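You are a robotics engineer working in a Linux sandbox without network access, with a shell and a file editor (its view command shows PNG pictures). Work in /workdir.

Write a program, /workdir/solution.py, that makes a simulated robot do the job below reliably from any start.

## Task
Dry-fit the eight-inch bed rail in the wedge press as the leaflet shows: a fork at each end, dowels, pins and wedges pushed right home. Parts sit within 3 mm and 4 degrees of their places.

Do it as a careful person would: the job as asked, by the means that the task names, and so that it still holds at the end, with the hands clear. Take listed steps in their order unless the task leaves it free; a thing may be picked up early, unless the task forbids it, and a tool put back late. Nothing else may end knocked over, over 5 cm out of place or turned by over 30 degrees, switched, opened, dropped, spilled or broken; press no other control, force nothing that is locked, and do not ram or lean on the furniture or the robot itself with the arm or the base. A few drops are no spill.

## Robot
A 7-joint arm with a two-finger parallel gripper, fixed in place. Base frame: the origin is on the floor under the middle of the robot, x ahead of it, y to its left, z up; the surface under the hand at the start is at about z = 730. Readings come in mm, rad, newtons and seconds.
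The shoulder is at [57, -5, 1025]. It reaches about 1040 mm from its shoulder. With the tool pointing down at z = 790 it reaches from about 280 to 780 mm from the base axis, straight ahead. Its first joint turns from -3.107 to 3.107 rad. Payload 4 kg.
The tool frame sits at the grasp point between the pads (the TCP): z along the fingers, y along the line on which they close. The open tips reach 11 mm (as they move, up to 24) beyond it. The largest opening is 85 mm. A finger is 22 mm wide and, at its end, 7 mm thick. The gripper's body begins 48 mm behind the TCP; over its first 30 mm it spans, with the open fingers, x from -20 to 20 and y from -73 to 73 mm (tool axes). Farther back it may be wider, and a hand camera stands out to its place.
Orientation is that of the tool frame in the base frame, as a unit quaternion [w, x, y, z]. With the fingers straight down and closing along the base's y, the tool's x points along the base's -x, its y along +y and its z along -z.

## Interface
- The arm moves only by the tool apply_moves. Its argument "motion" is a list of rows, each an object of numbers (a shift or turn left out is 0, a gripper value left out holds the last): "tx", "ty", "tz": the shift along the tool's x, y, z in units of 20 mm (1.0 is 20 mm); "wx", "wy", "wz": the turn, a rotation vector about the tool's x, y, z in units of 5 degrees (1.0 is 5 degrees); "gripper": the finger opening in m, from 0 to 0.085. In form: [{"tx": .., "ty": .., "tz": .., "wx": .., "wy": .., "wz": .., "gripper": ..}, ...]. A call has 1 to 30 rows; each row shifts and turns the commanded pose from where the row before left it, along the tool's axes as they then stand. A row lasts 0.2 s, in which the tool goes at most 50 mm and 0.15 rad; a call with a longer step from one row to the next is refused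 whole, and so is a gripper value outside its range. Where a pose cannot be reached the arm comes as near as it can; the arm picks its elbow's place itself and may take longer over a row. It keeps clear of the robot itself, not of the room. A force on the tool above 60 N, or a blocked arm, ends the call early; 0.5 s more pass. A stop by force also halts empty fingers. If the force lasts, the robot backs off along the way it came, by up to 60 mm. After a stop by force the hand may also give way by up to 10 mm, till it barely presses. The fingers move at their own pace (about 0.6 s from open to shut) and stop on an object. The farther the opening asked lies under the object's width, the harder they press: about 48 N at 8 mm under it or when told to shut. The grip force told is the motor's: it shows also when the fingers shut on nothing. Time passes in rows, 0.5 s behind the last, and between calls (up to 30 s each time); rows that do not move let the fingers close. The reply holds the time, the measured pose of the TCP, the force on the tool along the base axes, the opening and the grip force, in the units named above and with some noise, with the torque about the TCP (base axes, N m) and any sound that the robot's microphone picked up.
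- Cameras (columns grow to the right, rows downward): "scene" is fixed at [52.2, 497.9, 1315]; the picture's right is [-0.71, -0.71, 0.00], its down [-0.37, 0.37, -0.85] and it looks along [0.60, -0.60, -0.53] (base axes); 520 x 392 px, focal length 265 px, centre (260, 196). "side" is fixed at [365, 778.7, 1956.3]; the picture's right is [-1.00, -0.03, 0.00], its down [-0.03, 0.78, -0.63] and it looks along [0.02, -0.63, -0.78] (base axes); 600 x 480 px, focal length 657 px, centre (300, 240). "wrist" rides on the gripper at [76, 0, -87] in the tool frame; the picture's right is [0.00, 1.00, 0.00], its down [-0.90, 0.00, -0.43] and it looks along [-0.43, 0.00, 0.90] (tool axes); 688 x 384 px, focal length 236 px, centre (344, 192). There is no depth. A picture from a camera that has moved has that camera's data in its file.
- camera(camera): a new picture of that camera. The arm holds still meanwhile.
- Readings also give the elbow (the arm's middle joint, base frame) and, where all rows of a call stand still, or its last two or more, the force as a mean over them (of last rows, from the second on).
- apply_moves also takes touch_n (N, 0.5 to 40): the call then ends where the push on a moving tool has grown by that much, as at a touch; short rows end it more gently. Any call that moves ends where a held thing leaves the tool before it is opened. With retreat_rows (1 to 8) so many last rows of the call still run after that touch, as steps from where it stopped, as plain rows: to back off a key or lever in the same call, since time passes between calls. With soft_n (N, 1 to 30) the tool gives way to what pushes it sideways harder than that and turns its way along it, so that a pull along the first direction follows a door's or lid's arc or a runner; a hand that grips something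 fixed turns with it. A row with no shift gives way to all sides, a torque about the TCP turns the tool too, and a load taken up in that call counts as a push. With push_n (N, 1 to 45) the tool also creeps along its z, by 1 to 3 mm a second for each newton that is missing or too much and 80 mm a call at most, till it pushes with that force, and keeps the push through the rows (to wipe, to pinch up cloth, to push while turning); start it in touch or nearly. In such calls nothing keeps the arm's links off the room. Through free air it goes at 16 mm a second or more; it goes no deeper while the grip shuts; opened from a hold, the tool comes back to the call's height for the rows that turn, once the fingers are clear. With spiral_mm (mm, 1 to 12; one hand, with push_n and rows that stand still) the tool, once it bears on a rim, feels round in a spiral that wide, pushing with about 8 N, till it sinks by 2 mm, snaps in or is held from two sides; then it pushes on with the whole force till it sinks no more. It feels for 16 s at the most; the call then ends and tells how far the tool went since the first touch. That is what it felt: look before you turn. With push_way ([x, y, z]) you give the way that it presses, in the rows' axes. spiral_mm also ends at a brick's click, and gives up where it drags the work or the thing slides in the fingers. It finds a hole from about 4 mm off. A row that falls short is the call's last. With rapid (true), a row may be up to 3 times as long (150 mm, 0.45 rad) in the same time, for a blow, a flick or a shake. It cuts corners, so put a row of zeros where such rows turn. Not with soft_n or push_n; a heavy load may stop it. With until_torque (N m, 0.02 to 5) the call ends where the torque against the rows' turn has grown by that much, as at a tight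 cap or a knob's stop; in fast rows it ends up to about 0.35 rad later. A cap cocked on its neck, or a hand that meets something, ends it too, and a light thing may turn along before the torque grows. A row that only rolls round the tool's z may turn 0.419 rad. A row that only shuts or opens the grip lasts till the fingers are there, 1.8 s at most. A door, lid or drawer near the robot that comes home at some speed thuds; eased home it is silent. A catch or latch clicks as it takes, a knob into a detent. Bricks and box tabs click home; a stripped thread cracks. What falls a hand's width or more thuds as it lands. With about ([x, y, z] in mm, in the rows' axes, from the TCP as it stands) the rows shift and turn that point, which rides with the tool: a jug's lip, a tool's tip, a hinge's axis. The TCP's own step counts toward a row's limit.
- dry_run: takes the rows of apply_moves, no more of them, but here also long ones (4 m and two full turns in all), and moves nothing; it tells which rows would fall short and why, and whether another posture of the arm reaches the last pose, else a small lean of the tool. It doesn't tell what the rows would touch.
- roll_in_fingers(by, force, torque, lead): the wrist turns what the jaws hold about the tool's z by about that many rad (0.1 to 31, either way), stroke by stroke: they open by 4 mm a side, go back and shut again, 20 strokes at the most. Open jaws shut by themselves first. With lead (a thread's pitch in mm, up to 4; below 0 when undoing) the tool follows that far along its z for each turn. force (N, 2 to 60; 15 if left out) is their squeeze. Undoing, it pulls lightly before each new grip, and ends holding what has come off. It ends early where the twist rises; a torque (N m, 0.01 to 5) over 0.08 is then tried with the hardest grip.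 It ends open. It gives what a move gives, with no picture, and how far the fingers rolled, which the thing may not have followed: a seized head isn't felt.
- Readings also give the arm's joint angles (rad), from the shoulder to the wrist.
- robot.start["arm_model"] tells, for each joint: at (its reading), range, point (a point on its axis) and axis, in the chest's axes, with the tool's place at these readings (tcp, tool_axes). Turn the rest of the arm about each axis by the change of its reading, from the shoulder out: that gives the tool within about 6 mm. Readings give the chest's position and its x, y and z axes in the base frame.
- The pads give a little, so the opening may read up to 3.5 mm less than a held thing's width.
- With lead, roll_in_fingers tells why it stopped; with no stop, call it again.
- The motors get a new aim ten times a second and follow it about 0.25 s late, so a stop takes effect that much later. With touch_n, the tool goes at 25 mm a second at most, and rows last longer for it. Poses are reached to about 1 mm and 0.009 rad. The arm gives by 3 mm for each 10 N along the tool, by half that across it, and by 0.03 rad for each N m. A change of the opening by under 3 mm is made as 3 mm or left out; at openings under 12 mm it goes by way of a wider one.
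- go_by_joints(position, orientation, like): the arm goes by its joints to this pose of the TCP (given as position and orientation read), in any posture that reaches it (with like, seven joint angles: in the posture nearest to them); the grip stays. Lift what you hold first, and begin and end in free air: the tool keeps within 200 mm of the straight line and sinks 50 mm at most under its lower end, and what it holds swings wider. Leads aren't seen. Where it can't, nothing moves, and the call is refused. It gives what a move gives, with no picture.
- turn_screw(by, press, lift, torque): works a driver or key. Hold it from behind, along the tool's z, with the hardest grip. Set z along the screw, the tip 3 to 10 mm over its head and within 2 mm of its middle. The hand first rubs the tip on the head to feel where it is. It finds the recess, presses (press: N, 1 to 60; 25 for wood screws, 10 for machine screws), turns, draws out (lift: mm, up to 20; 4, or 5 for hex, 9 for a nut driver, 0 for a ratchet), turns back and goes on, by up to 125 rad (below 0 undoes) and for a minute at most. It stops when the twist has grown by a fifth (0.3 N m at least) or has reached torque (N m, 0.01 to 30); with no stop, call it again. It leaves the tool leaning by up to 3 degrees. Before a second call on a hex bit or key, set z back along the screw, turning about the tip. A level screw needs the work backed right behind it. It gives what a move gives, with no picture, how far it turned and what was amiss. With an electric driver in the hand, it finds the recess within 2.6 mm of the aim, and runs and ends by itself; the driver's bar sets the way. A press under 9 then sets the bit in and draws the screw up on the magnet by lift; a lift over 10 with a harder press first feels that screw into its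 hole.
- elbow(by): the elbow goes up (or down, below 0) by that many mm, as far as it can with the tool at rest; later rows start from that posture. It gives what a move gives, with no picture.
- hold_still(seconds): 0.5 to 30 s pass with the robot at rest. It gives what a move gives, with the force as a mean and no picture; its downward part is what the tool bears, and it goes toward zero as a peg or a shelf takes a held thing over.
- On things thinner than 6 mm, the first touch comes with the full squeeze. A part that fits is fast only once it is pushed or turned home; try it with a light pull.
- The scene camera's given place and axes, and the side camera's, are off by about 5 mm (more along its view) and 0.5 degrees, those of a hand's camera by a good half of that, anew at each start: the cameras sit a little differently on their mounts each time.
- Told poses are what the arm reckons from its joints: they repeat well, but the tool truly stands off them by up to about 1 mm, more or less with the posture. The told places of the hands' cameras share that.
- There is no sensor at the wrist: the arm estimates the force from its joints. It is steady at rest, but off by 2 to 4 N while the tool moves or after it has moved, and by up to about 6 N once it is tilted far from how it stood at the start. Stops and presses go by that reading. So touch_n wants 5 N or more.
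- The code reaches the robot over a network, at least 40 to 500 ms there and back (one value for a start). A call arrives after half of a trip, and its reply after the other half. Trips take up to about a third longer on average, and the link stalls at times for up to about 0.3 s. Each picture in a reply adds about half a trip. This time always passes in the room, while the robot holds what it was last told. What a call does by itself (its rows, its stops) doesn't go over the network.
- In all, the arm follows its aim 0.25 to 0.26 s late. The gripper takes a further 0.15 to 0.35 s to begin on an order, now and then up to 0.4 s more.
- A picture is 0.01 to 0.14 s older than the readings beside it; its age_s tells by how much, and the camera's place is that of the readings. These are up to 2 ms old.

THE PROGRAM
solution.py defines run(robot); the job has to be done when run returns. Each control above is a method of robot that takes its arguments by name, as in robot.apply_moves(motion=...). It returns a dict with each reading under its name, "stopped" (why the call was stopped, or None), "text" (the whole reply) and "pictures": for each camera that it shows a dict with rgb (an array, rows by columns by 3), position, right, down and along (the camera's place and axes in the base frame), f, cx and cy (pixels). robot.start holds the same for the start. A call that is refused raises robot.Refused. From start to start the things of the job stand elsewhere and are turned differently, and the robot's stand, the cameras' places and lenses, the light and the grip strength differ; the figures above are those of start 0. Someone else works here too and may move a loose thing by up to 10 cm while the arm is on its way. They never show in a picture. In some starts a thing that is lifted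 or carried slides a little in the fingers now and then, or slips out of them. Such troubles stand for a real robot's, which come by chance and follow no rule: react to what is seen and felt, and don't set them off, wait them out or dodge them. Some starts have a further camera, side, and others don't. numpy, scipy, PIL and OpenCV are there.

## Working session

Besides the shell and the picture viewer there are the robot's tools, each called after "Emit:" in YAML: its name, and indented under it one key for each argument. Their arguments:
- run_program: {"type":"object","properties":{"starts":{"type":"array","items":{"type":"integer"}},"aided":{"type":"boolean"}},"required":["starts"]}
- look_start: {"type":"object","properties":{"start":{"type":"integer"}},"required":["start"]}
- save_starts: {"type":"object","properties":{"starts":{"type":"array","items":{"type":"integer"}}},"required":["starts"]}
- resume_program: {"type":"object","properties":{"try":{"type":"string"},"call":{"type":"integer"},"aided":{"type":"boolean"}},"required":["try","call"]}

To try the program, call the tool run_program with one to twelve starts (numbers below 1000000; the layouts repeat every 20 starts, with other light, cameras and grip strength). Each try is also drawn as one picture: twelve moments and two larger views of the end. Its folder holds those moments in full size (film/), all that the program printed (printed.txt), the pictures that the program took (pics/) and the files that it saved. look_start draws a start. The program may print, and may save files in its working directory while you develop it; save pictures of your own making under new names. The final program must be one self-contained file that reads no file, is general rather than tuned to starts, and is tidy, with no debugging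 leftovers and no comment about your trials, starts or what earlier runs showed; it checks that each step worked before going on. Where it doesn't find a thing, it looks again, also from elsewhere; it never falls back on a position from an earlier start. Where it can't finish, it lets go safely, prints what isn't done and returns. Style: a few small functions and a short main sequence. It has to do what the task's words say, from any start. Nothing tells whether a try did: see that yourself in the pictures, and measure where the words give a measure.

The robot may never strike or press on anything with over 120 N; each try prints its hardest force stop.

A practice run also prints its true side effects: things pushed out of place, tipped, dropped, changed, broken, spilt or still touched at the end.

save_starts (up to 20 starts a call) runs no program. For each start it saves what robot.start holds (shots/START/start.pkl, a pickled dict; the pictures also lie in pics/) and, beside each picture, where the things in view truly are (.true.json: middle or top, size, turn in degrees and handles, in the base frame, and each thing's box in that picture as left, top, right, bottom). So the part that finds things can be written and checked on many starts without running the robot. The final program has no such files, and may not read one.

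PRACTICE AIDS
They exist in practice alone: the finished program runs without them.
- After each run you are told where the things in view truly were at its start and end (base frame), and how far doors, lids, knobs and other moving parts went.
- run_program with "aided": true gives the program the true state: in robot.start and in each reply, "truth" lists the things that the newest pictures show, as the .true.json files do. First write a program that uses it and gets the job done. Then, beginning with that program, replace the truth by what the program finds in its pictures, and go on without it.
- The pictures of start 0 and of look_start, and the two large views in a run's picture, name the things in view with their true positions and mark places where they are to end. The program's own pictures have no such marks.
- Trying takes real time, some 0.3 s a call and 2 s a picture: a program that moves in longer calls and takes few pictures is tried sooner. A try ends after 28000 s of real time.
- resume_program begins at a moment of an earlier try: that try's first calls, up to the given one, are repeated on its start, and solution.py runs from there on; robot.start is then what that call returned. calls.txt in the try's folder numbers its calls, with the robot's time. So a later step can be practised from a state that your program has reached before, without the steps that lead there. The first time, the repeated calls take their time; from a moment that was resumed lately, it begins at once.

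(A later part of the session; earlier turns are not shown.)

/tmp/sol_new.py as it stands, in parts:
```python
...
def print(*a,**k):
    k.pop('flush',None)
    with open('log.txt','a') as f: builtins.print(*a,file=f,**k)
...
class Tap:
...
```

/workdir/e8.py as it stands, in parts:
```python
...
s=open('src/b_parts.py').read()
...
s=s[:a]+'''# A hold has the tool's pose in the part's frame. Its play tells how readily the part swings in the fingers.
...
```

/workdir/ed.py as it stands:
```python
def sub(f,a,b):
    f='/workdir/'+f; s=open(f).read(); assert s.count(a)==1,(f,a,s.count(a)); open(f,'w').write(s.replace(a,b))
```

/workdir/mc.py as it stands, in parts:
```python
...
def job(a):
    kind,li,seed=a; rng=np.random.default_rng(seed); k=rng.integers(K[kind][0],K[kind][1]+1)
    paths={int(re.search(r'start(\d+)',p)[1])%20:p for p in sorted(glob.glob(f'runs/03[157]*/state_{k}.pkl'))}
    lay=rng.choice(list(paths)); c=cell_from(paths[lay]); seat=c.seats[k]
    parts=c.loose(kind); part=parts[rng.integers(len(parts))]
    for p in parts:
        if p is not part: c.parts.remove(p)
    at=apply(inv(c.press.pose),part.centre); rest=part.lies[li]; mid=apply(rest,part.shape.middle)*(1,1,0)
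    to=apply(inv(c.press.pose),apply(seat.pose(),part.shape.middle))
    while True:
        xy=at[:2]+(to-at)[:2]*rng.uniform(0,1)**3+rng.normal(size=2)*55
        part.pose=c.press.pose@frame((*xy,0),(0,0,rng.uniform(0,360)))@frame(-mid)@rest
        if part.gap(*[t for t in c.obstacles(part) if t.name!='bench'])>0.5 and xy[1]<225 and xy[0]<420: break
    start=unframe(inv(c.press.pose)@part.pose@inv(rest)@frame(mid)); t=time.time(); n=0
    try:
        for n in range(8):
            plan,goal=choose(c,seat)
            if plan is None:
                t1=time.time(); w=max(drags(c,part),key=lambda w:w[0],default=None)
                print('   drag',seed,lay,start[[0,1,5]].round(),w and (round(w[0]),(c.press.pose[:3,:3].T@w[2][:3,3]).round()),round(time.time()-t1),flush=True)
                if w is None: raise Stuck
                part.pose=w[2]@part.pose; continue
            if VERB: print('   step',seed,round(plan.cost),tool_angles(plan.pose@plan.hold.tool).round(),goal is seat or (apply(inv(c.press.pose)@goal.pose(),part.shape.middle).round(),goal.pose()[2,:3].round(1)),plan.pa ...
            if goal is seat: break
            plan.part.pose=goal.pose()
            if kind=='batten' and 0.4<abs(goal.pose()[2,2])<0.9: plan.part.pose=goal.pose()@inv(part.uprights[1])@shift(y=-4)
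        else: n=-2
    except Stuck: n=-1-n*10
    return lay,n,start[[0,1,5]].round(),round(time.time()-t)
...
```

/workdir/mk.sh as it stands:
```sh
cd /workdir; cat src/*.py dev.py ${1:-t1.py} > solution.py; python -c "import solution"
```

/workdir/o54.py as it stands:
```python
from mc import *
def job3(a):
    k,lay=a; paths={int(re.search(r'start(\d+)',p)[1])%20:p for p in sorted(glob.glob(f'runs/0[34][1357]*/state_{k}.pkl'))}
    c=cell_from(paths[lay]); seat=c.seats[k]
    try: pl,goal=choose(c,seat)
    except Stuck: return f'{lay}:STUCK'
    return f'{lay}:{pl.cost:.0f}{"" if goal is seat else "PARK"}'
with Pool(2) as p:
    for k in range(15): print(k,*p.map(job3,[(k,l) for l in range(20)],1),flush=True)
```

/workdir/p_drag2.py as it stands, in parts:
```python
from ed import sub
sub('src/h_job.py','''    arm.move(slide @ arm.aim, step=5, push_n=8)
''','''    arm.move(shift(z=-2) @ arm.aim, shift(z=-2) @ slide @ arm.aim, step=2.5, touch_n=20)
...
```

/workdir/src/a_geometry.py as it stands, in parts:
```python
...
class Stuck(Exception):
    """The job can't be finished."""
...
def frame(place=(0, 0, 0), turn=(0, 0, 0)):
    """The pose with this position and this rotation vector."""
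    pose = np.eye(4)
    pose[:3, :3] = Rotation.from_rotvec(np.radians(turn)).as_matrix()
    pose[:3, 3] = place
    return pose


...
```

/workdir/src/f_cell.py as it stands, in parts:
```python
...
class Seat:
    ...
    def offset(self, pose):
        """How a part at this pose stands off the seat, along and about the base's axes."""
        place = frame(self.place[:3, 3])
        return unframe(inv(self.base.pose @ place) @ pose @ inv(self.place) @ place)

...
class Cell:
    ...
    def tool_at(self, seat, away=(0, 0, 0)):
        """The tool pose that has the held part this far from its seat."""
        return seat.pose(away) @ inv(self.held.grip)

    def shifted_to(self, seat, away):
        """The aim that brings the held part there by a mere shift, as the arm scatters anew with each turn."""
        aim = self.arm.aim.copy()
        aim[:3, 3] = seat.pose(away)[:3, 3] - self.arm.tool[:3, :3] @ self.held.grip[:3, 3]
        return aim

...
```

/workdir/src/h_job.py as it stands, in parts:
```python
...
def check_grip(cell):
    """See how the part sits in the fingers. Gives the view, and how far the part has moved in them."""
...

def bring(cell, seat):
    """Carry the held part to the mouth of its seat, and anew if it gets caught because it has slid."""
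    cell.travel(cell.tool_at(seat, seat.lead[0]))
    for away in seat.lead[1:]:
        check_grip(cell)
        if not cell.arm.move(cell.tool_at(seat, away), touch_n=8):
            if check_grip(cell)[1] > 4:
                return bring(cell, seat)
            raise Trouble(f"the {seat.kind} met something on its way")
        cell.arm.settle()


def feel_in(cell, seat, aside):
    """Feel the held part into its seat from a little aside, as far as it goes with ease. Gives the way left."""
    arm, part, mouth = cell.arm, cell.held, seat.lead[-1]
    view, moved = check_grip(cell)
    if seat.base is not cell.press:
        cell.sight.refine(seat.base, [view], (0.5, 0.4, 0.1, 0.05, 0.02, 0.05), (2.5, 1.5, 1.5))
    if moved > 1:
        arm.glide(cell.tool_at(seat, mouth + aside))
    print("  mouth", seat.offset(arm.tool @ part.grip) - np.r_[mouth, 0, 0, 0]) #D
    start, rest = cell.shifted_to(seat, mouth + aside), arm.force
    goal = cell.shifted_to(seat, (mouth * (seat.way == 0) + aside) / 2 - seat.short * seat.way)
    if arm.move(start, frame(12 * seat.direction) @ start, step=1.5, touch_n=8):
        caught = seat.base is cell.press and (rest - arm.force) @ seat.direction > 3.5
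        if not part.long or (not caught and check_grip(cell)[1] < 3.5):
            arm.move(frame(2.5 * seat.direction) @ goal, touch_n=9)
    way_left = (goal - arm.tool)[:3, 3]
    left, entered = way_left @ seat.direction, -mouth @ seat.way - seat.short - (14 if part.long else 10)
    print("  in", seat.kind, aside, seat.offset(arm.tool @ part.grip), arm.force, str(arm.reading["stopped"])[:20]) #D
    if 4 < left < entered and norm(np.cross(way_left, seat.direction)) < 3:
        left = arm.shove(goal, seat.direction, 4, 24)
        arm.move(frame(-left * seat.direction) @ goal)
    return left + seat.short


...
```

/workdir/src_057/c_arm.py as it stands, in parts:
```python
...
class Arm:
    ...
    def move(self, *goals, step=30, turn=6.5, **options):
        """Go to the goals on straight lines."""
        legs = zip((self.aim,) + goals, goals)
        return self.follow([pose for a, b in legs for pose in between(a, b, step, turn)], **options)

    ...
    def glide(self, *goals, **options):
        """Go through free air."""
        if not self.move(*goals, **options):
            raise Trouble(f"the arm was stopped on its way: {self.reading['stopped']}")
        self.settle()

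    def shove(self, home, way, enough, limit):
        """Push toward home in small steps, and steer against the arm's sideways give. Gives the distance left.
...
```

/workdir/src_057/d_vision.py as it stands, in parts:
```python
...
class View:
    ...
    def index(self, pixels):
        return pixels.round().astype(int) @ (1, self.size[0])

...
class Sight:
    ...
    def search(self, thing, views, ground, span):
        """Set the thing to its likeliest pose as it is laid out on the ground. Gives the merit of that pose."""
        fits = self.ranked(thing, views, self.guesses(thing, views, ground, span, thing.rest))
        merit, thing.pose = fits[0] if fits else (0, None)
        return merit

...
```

```bash
cd /workdir && time timeout 570 python o54.py | sed -n '7,15p'
```

```text
6 0:13 1:13 2:21 3:13 4:13 5:47PARK 6:13 7:13 8:13 9:13 10:13 11:15 12:21 13:13 14:13 15:13 16:13 17:13 18:13 19:21
7 0:1 1:25 2:1 3:1 4:1 5:1 6:1 7:1 8:1 9:1 10:1 11:2 12:2 13:1 14:1 15:1 16:1 17:1 18:15 19:1
8 0:1 1:1 2:1 3:6 4:22 5:1 6:1 7:12 8:1 9:1 10:1 11:20 12:24 13:1 14:1 15:7 16:1 17:11 18:12 19:1
9 0:1 1:1 2:1 3:6 4:1 5:1 6:6 7:1 8:14 9:1 10:1 11:1 12:1 13:1 14:1 15:1 16:1 17:14 18:1 19:1
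10 0:20 1:9 2:3 3:3 4:3 5:3 6:12 7:21 8:7 9:4 10:12 11:23 12:3 13:12 14:24 15:24 16:13 17:2 18:3 19:10
11 0:17 1:17 2:16 3:16 4:17 5:16 6:16 7:17 8:16 9:16 10:17 11:17 12:16 13:17 14:17 15:17 16:17 17:16 18:16 19:16
12 0:17 1:17 2:16 3:18 4:17 5:16 6:16 7:17 8:17 9:18 10:17 11:17 12:16 13:17 14:17 15:18 16:17 17:17 18:17 19:17
13 0:4 1:34 2:4 3:3 4:19 5:4 6:5 7:5 8:6 9:30 10:4 11:2 12:16 13:21PARK 14:17 15:4 16:5 17:17 18:17 19:5
14 0:20 1:8PARK 2:6 3:1PARK 4:2PARK 5:7 6:6 7:2PARK 8:20 9:2PARK 10:4 11:3 12:2PARK 13:1PARK 14:2PARK 15:11PARK 16:21 17:13PARK 18:27 19:25PARK
real	3m18.798s
user	6m19.501s
sys	0m0.186s
```

```bash
cd /workdir && cat dev.py; cat t1.py; cat t11.py
```

```text
VERB=False
import builtins
def print(*a,**k):
    k.pop('flush',None)
    with open('log.txt','a') as f: builtins.print(*a,file=f,**k)
import re,pickle,json,time,os,copy,traceback
np.set_printoptions(precision=2,suppress=True,linewidth=200)
class Tap:
    def __init__(s,robot,n=0): s.r=robot; s.n=n; s.start=robot.start; s.Refused=robot.Refused; s.log=[]
    def __getattr__(s,k):
        f=getattr(s.r,k)
        def g(**a):
            r=f(**a); s.n+=1; s.last=r
            if k=='apply_moves':
                t=[l for l in r['text'].split('\n') if l and not re.match(r'(time_s|position|orientation|wrist_|opening|gripper_force|joint angles|elbow|chest)',l)]
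                t=' | '.join(t)
                if t and (VERB or re.search('short|reach|limit|thud|click|sound|block|left the',t)): print('  TEXT',s.n,t[:400],np.array(r['joint angles']))
            return r
        return g
def state(c):
    return dict(mount=c.sight.mount,told=c.sight.told_mount,cast=c.sight.cast,sharp=c.sight.clarity,aim=c.arm.aim,offset=c.arm.offset,reading={k:v for k,v in c.arm.reading.items() if k!='pictures'},
        things=[{k:(list(v) if k=='hold' and v else v) for k,v in t.__dict__.items() if k in('pose','grip','hides_others','hold','lost','origin','tried')} for t in c.sight.things],
        seats=[(None if s.part is None else c.parts.index(s.part),None) for s in c.seats],n=c.arm.robot.n)
def restore(c,d):
    c.sight.mount,c.sight.told_mount,c.sight.cast,c.sight.clarity,c.arm.aim,c.arm.offset,c.arm.reading=[d[k] for k in('mount','told','cast','sharp','aim','offset','reading')]
    for t,x in zip(c.sight.things,d['things']): t.__dict__.update(x)
    for s,(i,turn) in zip(c.seats,d['seats']): 
        s.part=None if i is None else c.parts[i]
    c.first_views=c.first_views or [None]; c.sight.clarity=c.sight.clarity or 1.0
    c.held=next((t for t in c.parts if t.grip is not None),None)
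    c.bench.pose=c.walls.pose=c.rack.pose=c.press.pose
    for t in c.parts:
        if isinstance(t.hold,list): t.hold=Hold(*(t.hold+[0.25])[:5])
def mark(c,name):
    pickle.dump(state(c),open(f'state_{name}.pkl','wb')); print(f'== {name} call {c.arm.robot.n} t={c.arm.reading.get("time_s")} cpu={time.process_time():.0f}',flush=True)
_look=Cell.look
def look(c):
    v=_look(c); n=c.arm.robot.n
    pickle.dump((c.arm.robot.last['pictures']['wrist'],v.tool,dict(state(c),truth=c.arm.robot.last.get('truth'))),open(f'look_{n:04d}.pkl','wb')); return v
Cell.look=look
def begin(robot,path=None):
    if path is None: return Cell(Tap(robot))
    d=pickle.load(open(path,'rb')); d=d[2] if isinstance(d,tuple) else d; t=Tap(robot,d['n']); t.start=dict(d['reading'],pictures={'wrist':dict(position=(0,0,0),right=(1,0,0),down=(0,1,0),along=(0,0,1))}); c=Cell(t); restore(c,d); c.first_views=first_views(os.path.dirname(path)); return c
TN={'wide cherry board':'wide board','narrow cherry board':'narrow board','shouldered batten':'batten','walnut fork':'fork','steel pin':'pin','red wedge':'wedge','fluted dowel':'dowel'}
_look2=Cell.look
def look(c):
    v=_look2(c); tr=c.arm.robot.last.get('truth')
    if tr and c.first_views and c.parts[-1].pose is not None:
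        tr=tr['things'] if isinstance(tr,dict) else tr
        for t in tr:
            k=TN.get(t['name'])
            if not k: continue
            cand=[(np.array(t['centre'])-apply(p.pose_at(v.tool),p.shape.middle),p) for p in c.parts if p.name==k and p.pose is not None]
            if not cand: continue
            d,p=min(cand,key=lambda x:norm(x[0]))
            if p.grip is not None: print('   true held',c.arm.robot.n,k,v.tool[:3,:3].T@d,'tilt',t['tilt'])
            elif norm(d)>4: print('   TRUE off',c.arm.robot.n,k,d,t['yaw'],t['tilt'],t['foot_top_z'])
    return v
Cell.look=look

def first_views(run):
    import glob
    L=[pickle.load(open(f,'rb')) for f in sorted(glob.glob(run+'/look_00[0123]*.pkl'))]
    return [View(p,t,85) for p,t,d in L if d['things'][2]['pose'] is None][-11:]
_find=find
def find(c,part):
    try: _find(c,part)
    finally:
        tr=c.arm.robot.last.get('truth') or []; tr=tr['things'] if isinstance(tr,dict) else tr
        T=[t for t in tr if TN.get(t['name'])==part.name and all(norm(np.array(t['centre'])-p.centre)>8 for p in c.parts if p is not part and p.pose is not None)]
        print('  find truth',[(apply(inv(c.press.pose),t['centre']).round(),t['tilt']) for t in T])
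_complete=complete
def complete(c,s):
    i=c.seats.index(s)
    if i==0: mark(c,0)
    _complete(c,s); mark(c,i+1)
_run=run
def run(robot):
    _run(Tap(robot))
    for l in open('log.txt'):
        if l.startswith(('Stopped','The hand')): builtins.print(l)
# faked failures at the seat and at the origin, for the wide board, a dowel, the narrow board, a fork, the batten; faked slide at the lift
DONE=set(); CUR=[0]
def idx(c,seat): return c.seats.index(seat) if seat in c.seats else -1
_feel=feel_in
def feel_in(c,seat,aside):
    i=idx(c,seat); k=CUR[0]
    if k in (0,3,7,8,10,11,13):
        if i==k and ('a',k) not in DONE: DONE.add(('a',k)); raise Trouble('faked')
        if i==-1 and ('a',k) in DONE and ('b',k) not in DONE: DONE.add(('b',k)); print('  FAKE origin fails'); raise Trouble('faked')
    if i==-1: print('  FAKE spot',seat.place[:3,3])
    return _feel(c,seat,aside)
_cg=check_grip
def check_grip(c):
    r=_cg(c); k=CUR[0]
    if k in (0,10) and ('c',k) not in DONE: DONE.add(('c',k)); print('  FAKE slide at lift'); return r[0],20
    return r
_c9=complete
def complete(c,s):
    CUR[0]=c.seats.index(s); _c9(c,s)
_run=run
def run(robot):
    _run(Tap(robot))
```

```bash
cd /workdir && cat > t14.py <<'E'
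# the wide board is put onto the ledge on purpose; even starts: must recover in the fingers, odd starts: is let go of there
N=[0]; MODE=[0,1]
_feel=feel_in
def feel_in(c,seat,aside):
    global check_grip
    if seat is c.seats[0]:
        N[0]+=1
        if N[0]==1:
            _,_=check_grip(c); real=check_grip; arm=c.arm
            a=np.array([MODE[1]*3.2,0,0]); arm.glide(c.tool_at(seat,seat.lead[-1]+a))
            goal=c.shifted_to(seat,a/2); start=c.shifted_to(seat,seat.lead[-1]+a)
            arm.move(start, frame(12 * seat.direction) @ start, step=1.5, touch_n=12)
            arm.move(frame(2.5 * seat.direction) @ goal, touch_n=9)
            left=(goal-arm.tool)[:3,3]@seat.direction; print('  FORCED',left,arm.force)
            left = arm.shove(goal, seat.direction, 4, 24); arm.move(frame(-left * seat.direction) @ goal); print('  FORCED',left)
            return 3.9 if MODE[0] else left
    return _feel(c,seat,aside)
_c9=complete
def complete(c,s):
    if c.seats.index(s)==1: raise Stuck('end of test')
    _c9(c,s); print('  DONE',s.offset(s.part.pose))
_run=run
def run(robot):
    k=int(re.search(r'start(\d+)',os.getcwd())[1]) if re.search(r'start(\d+)',os.getcwd()) else 0
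    MODE[:]=[k%2,1 if k%4<2 else -1]
    _run(Tap(robot))
E
sh mk.sh t14.py
```

```text
(no output)
```

Emit:
run_program:
  starts: [620,621,622,623,626,627]
  aided: true

```text
start 620: the program ran to its end; ended at 153 s after 95 calls; force stops 0; side effects: none; picture: runs/058_start620/film.png
truly, at the start (base frame, mm): wide cherry board middle [445.0, 296.0, 805.0], turned 0.0 degrees; narrow cherry board middle [445.0, 224.0, 773.0], turned 0.0 degrees; shouldered batten middle [268.0, -85.0, 741.0], turned -90.0 degrees; walnut fork middle [396.0, -468.0, 782.0], turned 128.0 degrees; steel pin middle [445.0, -343.0, 755.0], turned -90.0 degrees; red wedge middle [371.0, -20.0, 740.0], turned 98.0 degrees; walnut fork middle [484.0, -497.0, 782.0], turned -67.0 degrees; steel pin middle [445.0, -397.0, 755.0], turned -90.0 degrees; red wedge middle [361.0, -191.0, 740.0], turned -109.0 degrees; fluted dowel middle [298.0, -346.0, 756.0], turned -90.0 degrees; fluted dowel middle [298.0, -390.0, 756.0], turned -90.0 degrees; fluted dowel middle [298.0, -434.0, 756.0], turned -90.0 degrees; fluted dowel middle [342.0, -346.0, 756.0], turned -90.0 degrees; fluted dowel middle [342.0, -390.0, 756.0], turned -90.0 degrees; fluted dowel middle [342.0, -434.0, 756.0], turned -90.0 degrees
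truly, at the end (base frame, mm): wide cherry board middle [467.0, -65.0, 815.0], turned -90.0 degrees; narrow cherry board middle [445.0, 224.0, 773.0], turned 0.0 degrees; shouldered batten middle [268.0, -85.0, 741.0], turned -90.0 degrees; walnut fork middle [396.0, -468.0, 782.0], turned 128.0 degrees; steel pin middle [445.0, -343.0, 755.0], turned -90.0 degrees; red wedge middle [371.0, -20.0, 740.0], turned 98.0 degrees; walnut fork middle [484.0, -497.0, 782.0], turned -67.0 degrees; steel pin middle [445.0, -397.0, 755.0], turned -90.0 degrees; red wedge middle [361.0, -191.0, 740.0], turned -109.0 degrees; fluted dowel middle [298.0, -346.0, 756.0], turned -90.0 degrees; fluted dowel middle [298.0, -390.0, 756.0], turned -90.0 degrees; fluted dowel middle [298.0, -434.0, 756.0], turned -90.0 degrees; fluted dowel middle [342.0, -346.0, 756.0], turned -90.0 degrees; fluted dowel middle [342.0, -390.0, 756.0], turned -90.0 degrees; fluted dowel middle [342.0, -434.0, 756.0], turned -90.0 degrees

start 621: the program ran to its end; ended at 374 s after 257 calls; force stops 0; side effects: none; picture: runs/058_start621/film.png
truly, at the start (base frame, mm): wide cherry board middle [595.0, -35.0, 805.0], turned -45.0 degrees; narrow cherry board middle [550.0, -210.0, 765.0], turned -94.0 degrees; shouldered batten middle [288.0, -117.0, 741.0], turned 54.0 degrees; walnut fork middle [40.0, -556.0, 782.0], turned -158.0 degrees; steel pin middle [143.0, -487.0, 755.0], turned -135.0 degrees; red wedge middle [347.0, -179.0, 740.0], turned 53.0 degrees; walnut fork middle [108.0, -610.0, 782.0], turned -133.0 degrees; steel pin middle [105.0, -524.0, 755.0], turned -135.0 degrees; red wedge middle [266.0, -278.0, 740.0], turned 47.0 degrees; fluted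 dowel middle [37.0, -385.0, 756.0], turned -135.0 degrees; fluted dowel middle [6.0, -416.0, 756.0], turned -135.0 degrees; fluted dowel middle [-25.0, -447.0, 756.0], turned -135.0 degrees; fluted dowel middle [68.0, -416.0, 756.0], turned -135.0 degrees; fluted dowel middle [37.0, -447.0, 756.0], turned -135.0 degrees; fluted dowel middle [6.0, -478.0, 756.0], turned -135.0 degrees
truly, at the end (base frame, mm): wide cherry board middle [355.0, -305.0, 815.0], turned -135.0 degrees; narrow cherry board middle [550.0, -210.0, 765.0], turned -94.0 degrees; shouldered batten middle [288.0, -117.0, 741.0], turned 54.0 degrees; walnut fork middle [40.0, -556.0, 782.0], turned -158.0 degrees; steel pin middle [143.0, -487.0, 755.0], turned -135.0 degrees; red wedge middle [347.0, -179.0, 740.0], turned 53.0 degrees; walnut fork middle [108.0, -610.0, 782.0], turned -133.0 degrees; steel pin middle [105.0, -524.0, 755.0], turned -135.0 degrees; red wedge middle [266.0, -278.0, 740.0], turned 47.0 degrees; fluted dowel middle [37.0, -385.0, 756.0], turned -135.0 degrees; fluted dowel middle [6.0, -416.0, 756.0], turned -135.0 degrees; fluted dowel middle [-25.0, -447.0, 756.0], turned -135.0 degrees; fluted dowel middle [68.0, -416.0, 756.0], turned -135.0 degrees; fluted dowel middle [37.0, -447.0, 756.0], turned -135.0 degrees; fluted dowel middle [6.0, -478.0, 756.0], turned -135.0 degrees

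start 622: the program ran to its end; ended at 148 s after 91 calls; force stops 0; side effects: none; picture: runs/058_start622/film.png
truly, at the start (base frame, mm): wide cherry board middle [701.0, -70.0, 805.0], turned -45.0 degrees; narrow cherry board middle [650.0, -121.0, 773.0], turned -45.0 degrees; shouldered batten middle [349.0, -193.0, 741.0], turned -135.0 degrees; walnut fork middle [106.0, -602.0, 782.0], turned -115.0 degrees; steel pin middle [249.0, -522.0, 755.0], turned -135.0 degrees; red wedge middle [463.0, -169.0, 740.0], turned 25.0 degrees; walnut fork middle [176.0, -664.0, 782.0], turned -133.0 degrees; steel pin middle [211.0, -560.0, 755.0], turned -135.0 degrees; red wedge middle [277.0, -351.0, 740.0], turned -140.0 degrees; fluted dowel middle [143.0, -420.0, 756.0], turned -135.0 degrees; fluted dowel middle [112.0, -451.0, 756.0], turned -135.0 degrees; fluted dowel middle [81.0, -482.0, 756.0], turned -135.0 degrees; fluted dowel middle [174.0, -451.0, 756.0], turned -135.0 degrees; fluted dowel middle [143.0, -482.0, 756.0], turned -135.0 degrees; fluted dowel middle [112.0, -513.0, 756.0], turned -135.0 degrees
truly, at the end (base frame, mm): wide cherry board middle [461.0, -341.0, 815.0], turned 45.0 degrees; narrow cherry board middle [650.0, -121.0, 773.0], turned -45.0 degrees; shouldered batten middle [349.0, -193.0, 741.0], turned -135.0 degrees; walnut fork middle [106.0, -602.0, 782.0], turned -115.0 degrees; steel pin middle [249.0, -522.0, 755.0], turned -135.0 degrees; red wedge middle [463.0, -169.0, 740.0], turned 25.0 degrees; walnut fork middle [176.0, -664.0, 782.0], turned -133.0 degrees; steel pin middle [211.0, -560.0, 755.0], turned -135.0 degrees; red wedge middle [277.0, -351.0, 740.0], turned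 -140.0 degrees; fluted dowel middle [143.0, -420.0, 756.0], turned -135.0 degrees; fluted dowel middle [112.0, -451.0, 756.0], turned -135.0 degrees; fluted dowel middle [81.0, -482.0, 756.0], turned -135.0 degrees; fluted dowel middle [174.0, -451.0, 756.0], turned -135.0 degrees; fluted dowel middle [143.0, -482.0, 756.0], turned -135.0 degrees; fluted dowel middle [112.0, -513.0, 756.0], turned -135.0 degrees

start 623: the program ran to its end; ended at 460 s after 272 calls; force stops 0; side effects: none; picture: runs/058_start623/film.png
truly, at the start (base frame, mm): wide cherry board middle [630.0, -141.0, 805.0], turned -45.0 degrees; narrow cherry board middle [579.0, -192.0, 773.0], turned -45.0 degrees; shouldered batten middle [277.0, -270.0, 741.0], turned -136.0 degrees; walnut fork middle [46.0, -688.0, 782.0], turned -125.0 degrees; steel pin middle [178.0, -593.0, 755.0], turned -135.0 degrees; red wedge middle [384.0, -250.0, 740.0], turned -133.0 degrees; walnut fork middle [102.0, -740.0, 782.0], turned -138.0 degrees; steel pin middle [140.0, -630.0, 755.0], turned -135.0 degrees; red wedge middle [188.0, -504.0, 740.0], turned 114.0 degrees; fluted dowel middle [72.0, -491.0, 756.0], turned -135.0 degrees; fluted dowel middle [41.0, -522.0, 756.0], turned -135.0 degrees; fluted dowel middle [10.0, -553.0, 756.0], turned -135.0 degrees; fluted dowel middle [103.0, -522.0, 756.0], turned -135.0 degrees; fluted dowel middle [72.0, -553.0, 756.0], turned -135.0 degrees; fluted dowel middle [41.0, -584.0, 756.0], turned -135.0 degrees
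truly, at the end (base frame, mm): wide cherry board middle [391.0, -411.0, 815.0], turned -135.0 degrees; narrow cherry board middle [579.0, -192.0, 773.0], turned -45.0 degrees; shouldered batten middle [277.0, -270.0, 741.0], turned -136.0 degrees; walnut fork middle [46.0, -688.0, 782.0], turned -125.0 degrees; steel pin middle [178.0, -593.0, 755.0], turned -135.0 degrees; red wedge middle [384.0, -250.0, 740.0], turned -133.0 degrees; walnut fork middle [102.0, -740.0, 782.0], turned -138.0 degrees; steel pin middle [140.0, -630.0, 755.0], turned -135.0 degrees; red wedge middle [188.0, -504.0, 740.0], turned 114.0 degrees; fluted dowel middle [72.0, -491.0, 756.0], turned -135.0 degrees; fluted dowel middle [41.0, -522.0, 756.0], turned -135.0 degrees; fluted dowel middle [10.0, -553.0, 756.0], turned -135.0 degrees; fluted dowel middle [103.0, -522.0, 756.0], turned -135.0 degrees; fluted dowel middle [72.0, -553.0, 756.0], turned -135.0 degrees; fluted dowel middle [41.0, -584.0, 756.0], turned -135.0 degrees

start 626: the program ran to its end; ended at 150 s after 91 calls; force stops 0; side effects: none; picture: runs/058_start626/film.png
truly, at the start (base frame, mm): wide cherry board middle [495.0, 396.0, 805.0], turned 0.0 degrees; narrow cherry board middle [495.0, 324.0, 773.0], turned 0.0 degrees; shouldered batten middle [319.0, 33.0, 741.0], turned -91.0 degrees; walnut fork middle [365.0, -391.0, 782.0], turned -94.0 degrees; steel pin middle [495.0, -244.0, 755.0], turned -90.0 degrees; red wedge middle [410.0, 22.0, 740.0], turned 91.0 degrees; walnut fork middle [485.0, -386.0, 782.0], turned -72.0 degrees; steel pin middle [495.0, -297.0, 755.0], turned -90.0 degrees; red wedge middle [403.0, -131.0, 740.0], turned -125.0 degrees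; fluted dowel middle [348.0, -246.0, 756.0], turned -90.0 degrees; fluted dowel middle [348.0, -290.0, 756.0], turned -90.0 degrees; fluted dowel middle [348.0, -334.0, 756.0], turned -90.0 degrees; fluted dowel middle [392.0, -246.0, 756.0], turned -90.0 degrees; fluted dowel middle [392.0, -290.0, 756.0], turned -90.0 degrees; fluted dowel middle [392.0, -334.0, 756.0], turned -90.0 degrees
truly, at the end (base frame, mm): wide cherry board middle [517.0, 35.0, 815.0], turned 90.0 degrees; narrow cherry board middle [495.0, 324.0, 773.0], turned 0.0 degrees; shouldered batten middle [319.0, 33.0, 741.0], turned -91.0 degrees; walnut fork middle [365.0, -391.0, 782.0], turned -94.0 degrees; steel pin middle [495.0, -244.0, 755.0], turned -90.0 degrees; red wedge middle [410.0, 22.0, 740.0], turned 91.0 degrees; walnut fork middle [485.0, -386.0, 782.0], turned -72.0 degrees; steel pin middle [495.0, -297.0, 755.0], turned -90.0 degrees; red wedge middle [403.0, -131.0, 740.0], turned -125.0 degrees; fluted dowel middle [348.0, -246.0, 756.0], turned -90.0 degrees; fluted dowel middle [348.0, -290.0, 756.0], turned -90.0 degrees; fluted dowel middle [348.0, -334.0, 756.0], turned -90.0 degrees; fluted dowel middle [392.0, -246.0, 756.0], turned -90.0 degrees; fluted dowel middle [392.0, -290.0, 756.0], turned -90.0 degrees; fluted dowel middle [392.0, -334.0, 756.0], turned -90.0 degrees

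start 627: the program ran to its end; ended at 873 s after 472 calls; force stops 0; side effects: none; picture: runs/058_start627/film.png
truly, at the start (base frame, mm): wide cherry board middle [445.0, 346.0, 805.0], turned 0.0 degrees; narrow cherry board middle [445.0, 274.0, 773.0], turned 0.0 degrees; shouldered batten middle [289.0, -13.0, 741.0], turned -86.0 degrees; walnut fork middle [404.0, -446.0, 782.0], turned -108.0 degrees; steel pin middle [445.0, -294.0, 755.0], turned -90.0 degrees; red wedge middle [378.0, 71.0, 740.0], turned 123.0 degrees; walnut fork middle [474.0, -461.0, 782.0], turned -102.0 degrees; steel pin middle [445.0, -347.0, 755.0], turned -90.0 degrees; red wedge middle [360.0, -153.0, 740.0], turned -82.0 degrees; fluted dowel middle [298.0, -296.0, 756.0], turned -90.0 degrees; fluted dowel middle [298.0, -340.0, 756.0], turned -90.0 degrees; fluted dowel middle [298.0, -384.0, 756.0], turned -90.0 degrees; fluted dowel middle [342.0, -296.0, 756.0], turned -90.0 degrees; fluted dowel middle [342.0, -340.0, 756.0], turned -90.0 degrees; fluted dowel middle [342.0, -384.0, 756.0], turned -90.0 degrees
truly, at the end (base frame, mm): wide cherry board middle [617.0, 31.0, 749.0], turned -70.0 degrees; narrow cherry board middle [445.0, 274.0, 773.0], turned 0.0 degrees; shouldered batten middle [289.0, -13.0, 741.0], turned -86.0 degrees; walnut fork middle [404.0, -446.0, 782.0], turned -108.0 degrees; steel pin middle [445.0, -294.0, 755.0], turned -90.0 degrees; red wedge middle [378.0, 71.0, 740.0], turned 123.0 degrees; walnut fork middle [474.0, -461.0, 782.0], turned -102.0 degrees; steel pin middle [445.0, -347.0, 755.0], turned -90.0 degrees; red wedge middle [360.0, -153.0, 740.0], turned -82.0 degrees
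```

```bash
cd /workdir; for s in 620 622 621 627; do echo "== $s"; sed -n '/hold wide/,$p' runs/058_start$s/log.txt | grep -vE '^  press|true held|   grip|TRUE off' | cut -c1-170 | head -42; done
```

```text
== 620
  hold wide board 1.2 [0.05 0.05 0.2 ] 34
  ELBOW 47 57.68276940165392 [0.414, 0.492, -0.443, 1.267, 0.206, 1.429, 0.731]
   -> 30.517892429182467 [0.543, 0.463, -0.216, 1.276, 0.098, 1.414, 0.819]
   sees 50 wide board 0.63 [-1.08 -0.47 -0.18  0.01  0.    0.15]
   sees 54 wide board 1.03 [-0.01  0.85 -0.61  0.   -0.   -0.2 ]
  shut 19.7 70.6 [1.1 0.  0.1]
  FORCED 30.55370209368457 [ 1.2  0.5 -4.6]
  FORCED 21.50421861463168
  SLID 84 wide board 28.2
  mouth [-1.59  0.01  1.15  0.02  0.01 -0.19]
  in wide board [-1.  0.  0.] [ 0.03  0.07  0.81 -0.05 -0.39 -0.01] [-0.3 -0.2 -2.8] stopped in row 2: th
  ELBOW 90 72.62329700468362 [0.45, 0.424, 0.632, 1.866, -0.113, 0.901, -1.374]
   -> 39.226077247642394 [0.271, 0.394, 0.379, 1.857, 0.019, 0.897, -1.508]
  seated 94 wide board 1.1 [-0.15  0.25 -0.64  0.16 -0.07 -0.06]
== 1 call 94 t=150.6 cpu=32
  DONE [-0.15  0.25 -0.64  0.16 -0.07 -0.06]
Stopped: end of test. Not fitted: dowel, dowel, dowel, dowel, dowel, dowel, narrow board, fork, fork, batten, pin, pin, wedge, wedge.
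== 622
  hold wide board 1.2 [-44.81  -0.01   0.06] 34
   sees 50 wide board 1.08 [ 0.19 -1.7   0.14  0.    0.   -0.04]
   sees 54 wide board 1.09 [-0.1   0.6   0.58 -0.   -0.01 -0.06]
  shut 19.7 55.2 [-0.5 -0.6  3.3]
  FORCED 17.746932818971402 [ 0.6 -1.2  0.8]
  TEXT 78 joints allow a turn about the tool's z of: [5.236, -2.269] | stops so far: 1 | stopped in row 2: the arm was blocked; the commanded pose is now the measured one
  FORCED 17.872509668926227
  SLID 81 wide board 24.5
  mouth [-0.4   0.47  0.39  0.26 -0.18  0.24]
  in wide board [-1.  0.  0.] [ 0.01 -0.74 -0.27 -0.18 -0.34  0.  ] [-2.6 -0.5  4.7] None
  seated 90 wide board 1.09 [-0.17 -0.74 -0.07 -0.19 -0.04 -0.  ]
== 1 call 90 t=145.4 cpu=33
  DONE [-0.17 -0.74 -0.07 -0.19 -0.04 -0.  ]
Stopped: end of test. Not fitted: dowel, dowel, dowel, dowel, dowel, dowel, narrow board, fork, fork, batten, pin, pin, wedge, wedge.
== 621
  hold wide board 1.3 [-44.99   0.05   0.04] 34
  ELBOW 47 52.52979720611167 [-0.237, 0.62, -0.368, 1.138, 0.215, 1.421, 0.688]
   -> 24.08667151477891 [-0.127, 0.597, -0.15, 1.141, 0.086, 1.408, 0.777]
   sees 50 wide board 1.05 [0.11 0.53 0.14 0.   0.   0.01]
   sees 54 wide board 1.07 [ 0.07 -0.24  0.16 -0.    0.01  0.01]
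  shut 19.5 46.1 [0.6 1.  0.7]
  FORCED 24.686854160717647 [-0.1 -1.6 -3.3]
  FORCED 21.859668447412194
  ELBOW 83 66.1329449908603 [-0.377, 0.426, 0.59, 1.768, -0.269, 1.028, -1.292]
   -> 33.0377340503389 [-0.555, 0.398, 0.335, 1.763, -0.148, 1.005, -1.412]
  TROUBLE 137 the wide board is not where it was 0.0
Trying again: the wide board is not where it was.
   flat [(0.06, array([ 11., -42.,  65.])), (0.05, array([  0.,   2., 107.])), (0.0, array([-347.,  116.,   62.]))]
  ELBOW 165 72.3137689104499 [-0.393, 0.471, 0.592, 1.752, -0.3, 1.012, 0.291]
   -> 47.40831600736497 [-0.51, 0.447, 0.417, 1.749, -0.208, 0.991, 0.202]
  ELBOW 168 74.24427130776236 [-0.407, 0.473, 0.611, 1.756, -0.316, 1.012, -0.452]
   -> 48.86356003347068 [-0.525, 0.447, 0.435, 1.751, -0.22, 0.99, -0.543]
  ELBOW 170 80.83458071108107 [-0.354, 0.454, 0.672, 1.803, -0.326, 0.997, -1.332]
   -> 52.44464206364014 [-0.489, 0.424, 0.473, 1.796, -0.225, 0.974, -1.431]
   flat [(0.01, array([  9., -42.,  69.])), (0.0, array([69., 41., 70.])), (0.0, array([143.,  35.,  68.]))]
  ELBOW 173 75.53870455521235 [-0.36, 0.429, 0.654, 1.833, -0.309, 0.981, -2.018]
   -> 41.67394972665574 [-0.538, 0.398, 0.401, 1.826, -0.187, 0.955, -2.14]
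   flat [(0.14, array([ -5.,  -0., 109.])), (0.05, array([ 33., -33.,  66.])), (0.04, array([-28., 221.,  69.]))]
  ELBOW 205 63.95173701555586 [-0.517, 0.564, 0.642, 0.993, -0.328, 1.67, -2.039]
   -> 41.234596402114484 [-0.611, 0.541, 0.44, 0.986, -0.223, 1.651, -2.108]
   flat [(0.26, array([  1.,  -1., 111.])), (0.17, array([-58.,  24.,  65.])), (0.16, array([ 12., -43.,  64.]))]
  find 224 wide board 1.03 0.73 [  3.01   0.12 104.63] [ 0.14 -0.    0.99]
  find truth [(array([  3.,   0., 105.]), 8)]
  hold wide board 1.8 [-134.91   -7.9     0.07] 34
   sees 230 wide board 1.01 [ 0.17  0.02  0.1  -0.   -0.   -0.02]
   sees 234 wide board 1.07 [-0.03  0.01 -0.01  0.   -0.01  0.  ]
  shut 19.5 45.7 [ 1.3 -0.1  1.8]
  mouth [-0.18 -0.91  0.73 -0.26 -0.01 -0.14]
  in wide board [0. 0. 0.] [ 0.61  0.03  0.94  0.23 -0.32 -0.07] [0.2 0.9 5.1] None
  seated 256 wide board 1.03 [ 0.12 -0.13  0.47  0.05 -0.07 -0.13]
== 1 call 256 t=371.3 cpu=47
  DONE [ 0.12 -0.13  0.47  0.05 -0.07 -0.13]
Stopped: end of test. Not fitted: dowel, dowel, dowel, dowel, dowel, dowel, narrow board, fork, fork, batten, pin, pin, wedge, wedge.
== 627
  hold wide board 1.3 [-0.08 -0.03 -0.01] 34
   sees 51 wide board 1.05 [ 0.04 -0.31 -0.2   0.01 -0.    0.05]
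   sees 55 wide board 1.09 [ 0.05 -0.06 -0.05 -0.    0.01 -0.01]
  shut 19.5 60.7 [-0.7  0.6  4.6]
  ELBOW 61 51.14031957400984 [0.955, 0.656, 0.372, 1.501, -0.257, 1.037, -0.518]
   -> 4.750829297032071 [0.773, 0.639, 0.072, 1.492, -0.049, 1.014, -0.688]
  FORCED 19.061088467686695 [ 0.3  0.9 -0.7]
  FORCED 11.103582364480818
  seated 109 wide board 0.11 [-1.58  0.   -0.02  0.   -0.    0.  ]
  seated 112 wide board 0.17 [-0.1   0.    0.07  0.    0.01  0.02]
  seated 117 wide board 0.06 [-1.12  0.   -0.23  0.    0.01 -0.01]
  TROUBLE 117 the wide board is not where it was 23.2
Trying again: the wide board is not where it was.
  TEXT 119 mean force: [-3.16, -2.11, 0.48] | joints allow a turn about the tool's z of: [1.745, -4.712] | heard: thud [ 0.36  0.21  0.49  1.5  -0.1   1.44 -1.44]
  ELBOW 131 61.19856155931985 [0.264, 0.398, 0.637, 1.377, -0.234, 1.442, -0.457]
   -> 32.87206357351223 [0.105, 0.37, 0.384, 1.372, -0.138, 1.422, -0.546]
   flat [(0.21, array([-1., -0., 65.])), (0.16, array([  46., -112.,   67.])), (0.15, array([  56., -158.,   70.]))]
  ELBOW 148 57.11924749447314 [0.326, 0.347, 0.642, 1.442, -0.208, 1.424, -0.506]
   -> 16.07927015590989 [0.051, 0.316, 0.241, 1.429, -0.075, 1.405, -0.634]
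  find 152 wide board 0.42 0 [-3.26  0.05 63.22] [-0. -0.  1.]
  ELBOW 165 71.44483861969817 [0.372, 0.44, 0.614, 1.808, -0.295, 0.991, -0.466]
   -> 48.85399215502104 [0.258, 0.415, 0.449, 1.805, -0.211, 0.972, -0.548]
  ELBOW 167 75.9328890291669 [0.421, 0.415, 0.668, 1.859, -0.311, 0.969, -1.337]
   -> 52.0657688116746 [0.297, 0.389, 0.494, 1.852, -0.225, 0.951, -1.421]
   flat [(0.0, array([-241., -100.,   67.])), (0.0, array([-214.,  -73.,   68.])), (0.0, array([  16., -103.,   73.]))]
  ELBOW 170 72.35982489650317 [0.424, 0.394, 0.665, 1.887, -0.295, 0.958, -2.016]
   -> 38.59002629325999 [0.23, 0.361, 0.398, 1.88, -0.171, 0.934, -2.143]
   flat [(0.18, array([  38., -106.,   70.])), (0.06, array([-431.,  224.,   67.])), (0.04, array([-146.,  222.,   66.]))]
  ELBOW 200 63.24413167906163 [0.264, 0.616, 0.609, 0.998, -0.344, 1.611, -0.503]
   -> 42.60692108477396 [0.183, 0.597, 0.433, 0.993, -0.243, 1.59, -0.564]
  ELBOW 202 66.49058312811725 [0.321, 0.522, 0.632, 1.166, -0.298, 1.543, -1.384]
   -> 42.648880598730315 [0.218, 0.497, 0.435, 1.162, -0.202, 1.522, -1.457]
  find 205 wide board 0.16 0.14 [  37.96 -105.28   71.72] [0. 0. 1.]
  ELBOW 205 58.012582422569075 [0.332, 0.438, 0.586, 1.285, -0.237, 1.485, -2.08]
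   -> 27.432851066851047 [0.166, 0.415, 0.311, 1.276, -0.122, 1.468, -2.178]
  ELBOW 210 53.84784251564281 [-0.138, 0.496, -0.428, 1.18, 0.201, 1.503, 1.021]
   -> 28.097750097192467 [-0.016, 0.471, -0.201, 1.185, 0.089, 1.492, 1.105]
  ELBOW 212 51.54083781712627 [-0.087, 0.511, -0.401, 1.15, 0.19, 1.517, 1.895]
   -> 50.631145390396114 [-0.087, 0.511, -0.401, 1.15, 0.19, 1.515, 1.897]
  ELBOW 215 57.9530462480962 [-0.108, 0.525, -0.452, 1.162, 0.22, 1.499, 2.098]
   -> 23.470788338667152 [0.054, 0.49, -0.152, 1.171, 0.07, 1.484, 2.208]
  ELBOW 224 51.42512406751646 [0.182, 0.576, 0.607, 0.792, -0.33, 1.843, -1.386]
```

View /workdir/runs/058_start627/film.png

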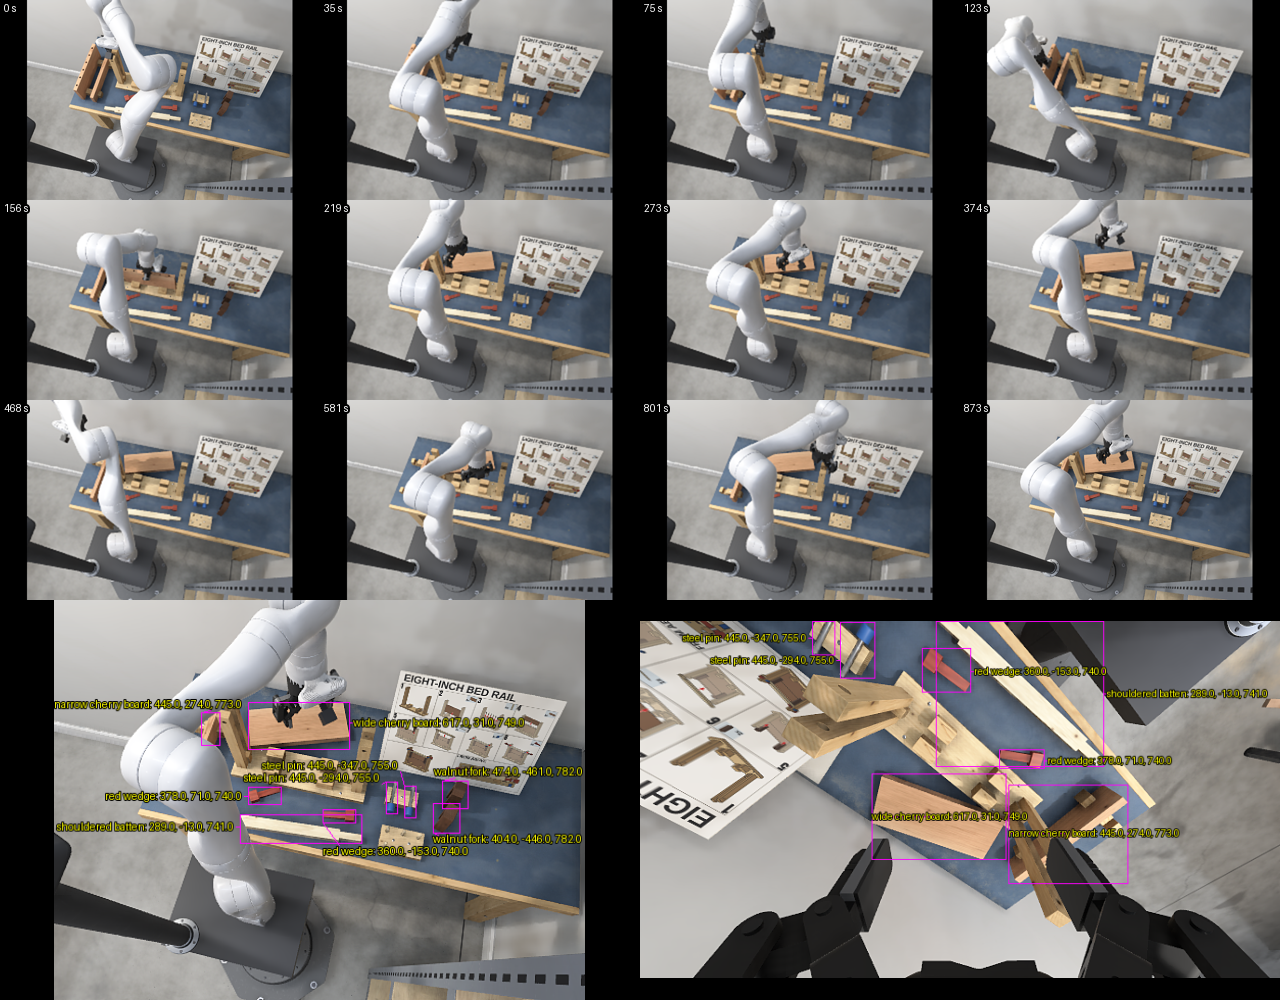

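```bash
cd /workdir && python - <<'E'
from ed import sub
sub('src/h_job.py','''        if not part.long or (not caught and check_grip(cell)[1] < 3.5):
''','''        if not (part.long and caught) and not has_swung(cell):
''')
sub('src/h_job.py','''    if 4 < left < entered and norm(np.cross(way_left, seat.direction)) < 3:
''','''    if 4 < left < entered and norm(np.cross(way_left, seat.direction)) < 3 and not has_swung(cell):
''')
sub('src/h_job.py','''def bring(cell, seat):''','''def has_swung(cell):
    """Whether a long part has moved in the fingers, as it does when one of its ends is caught."""
    return cell.held.long and check_grip(cell)[1] >= 3.5


def bring(cell, seat):''')
E
sh fin.sh; grep -n '#D' solution.py | head -3; cp solution.py final_059.py; rm -rf src_059; cp -r src src_059; sed -n '/^def feel_in/,/^def let_go/p' solution.py
```

```text
1593 solution.py
def feel_in(cell, seat, aside):
    """Feel the held part into its seat from a little aside, as far as it goes with ease. Gives the way left."""
    arm, part, mouth = cell.arm, cell.held, seat.lead[-1]
    view, moved = check_grip(cell)
    if seat.base is not cell.press:
        cell.sight.refine(seat.base, [view], (0.5, 0.4, 0.1, 0.05, 0.02, 0.05), (2.5, 1.5, 1.5))
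    if moved > 1:
        arm.glide(cell.tool_at(seat, mouth + aside))
    start, rest = cell.shifted_to(seat, mouth + aside), arm.force
    goal = cell.shifted_to(seat, (mouth * (seat.way == 0) + aside) / 2 - seat.short * seat.way)
    if arm.move(start, frame(12 * seat.direction) @ start, step=1.5, touch_n=8):
        caught = seat.base is cell.press and (rest - arm.force) @ seat.direction > 3.5
        if not (part.long and caught) and not has_swung(cell):
            arm.move(frame(2.5 * seat.direction) @ goal, touch_n=9)
    way_left = (goal - arm.tool)[:3, 3]
    left, entered = way_left @ seat.direction, -mouth @ seat.way - seat.short - (14 if part.long else 10)
    if 4 < left < entered and norm(np.cross(way_left, seat.direction)) < 3 and not has_swung(cell):
        left = arm.shove(goal, seat.direction, 4, 24)
        arm.move(frame(-left * seat.direction) @ goal)
    return left + seat.short


def enter(cell, seat):
    """Bring the held part into its seat, far enough to let go of it."""
    bring(cell, seat)
    for aside in np.array(PECKS) @ np.eye(3)[seat.way == 0][::1 if cell.held.long else -1]:
        if feel_in(cell, seat, aside) < seat.enough and not cell.slipped:
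            return
        cell.arm.glide(cell.tool_at(seat, seat.lead[-1] + aside))
    raise Trouble(f"the {seat.kind} doesn't go in")


def let_go(cell):
```

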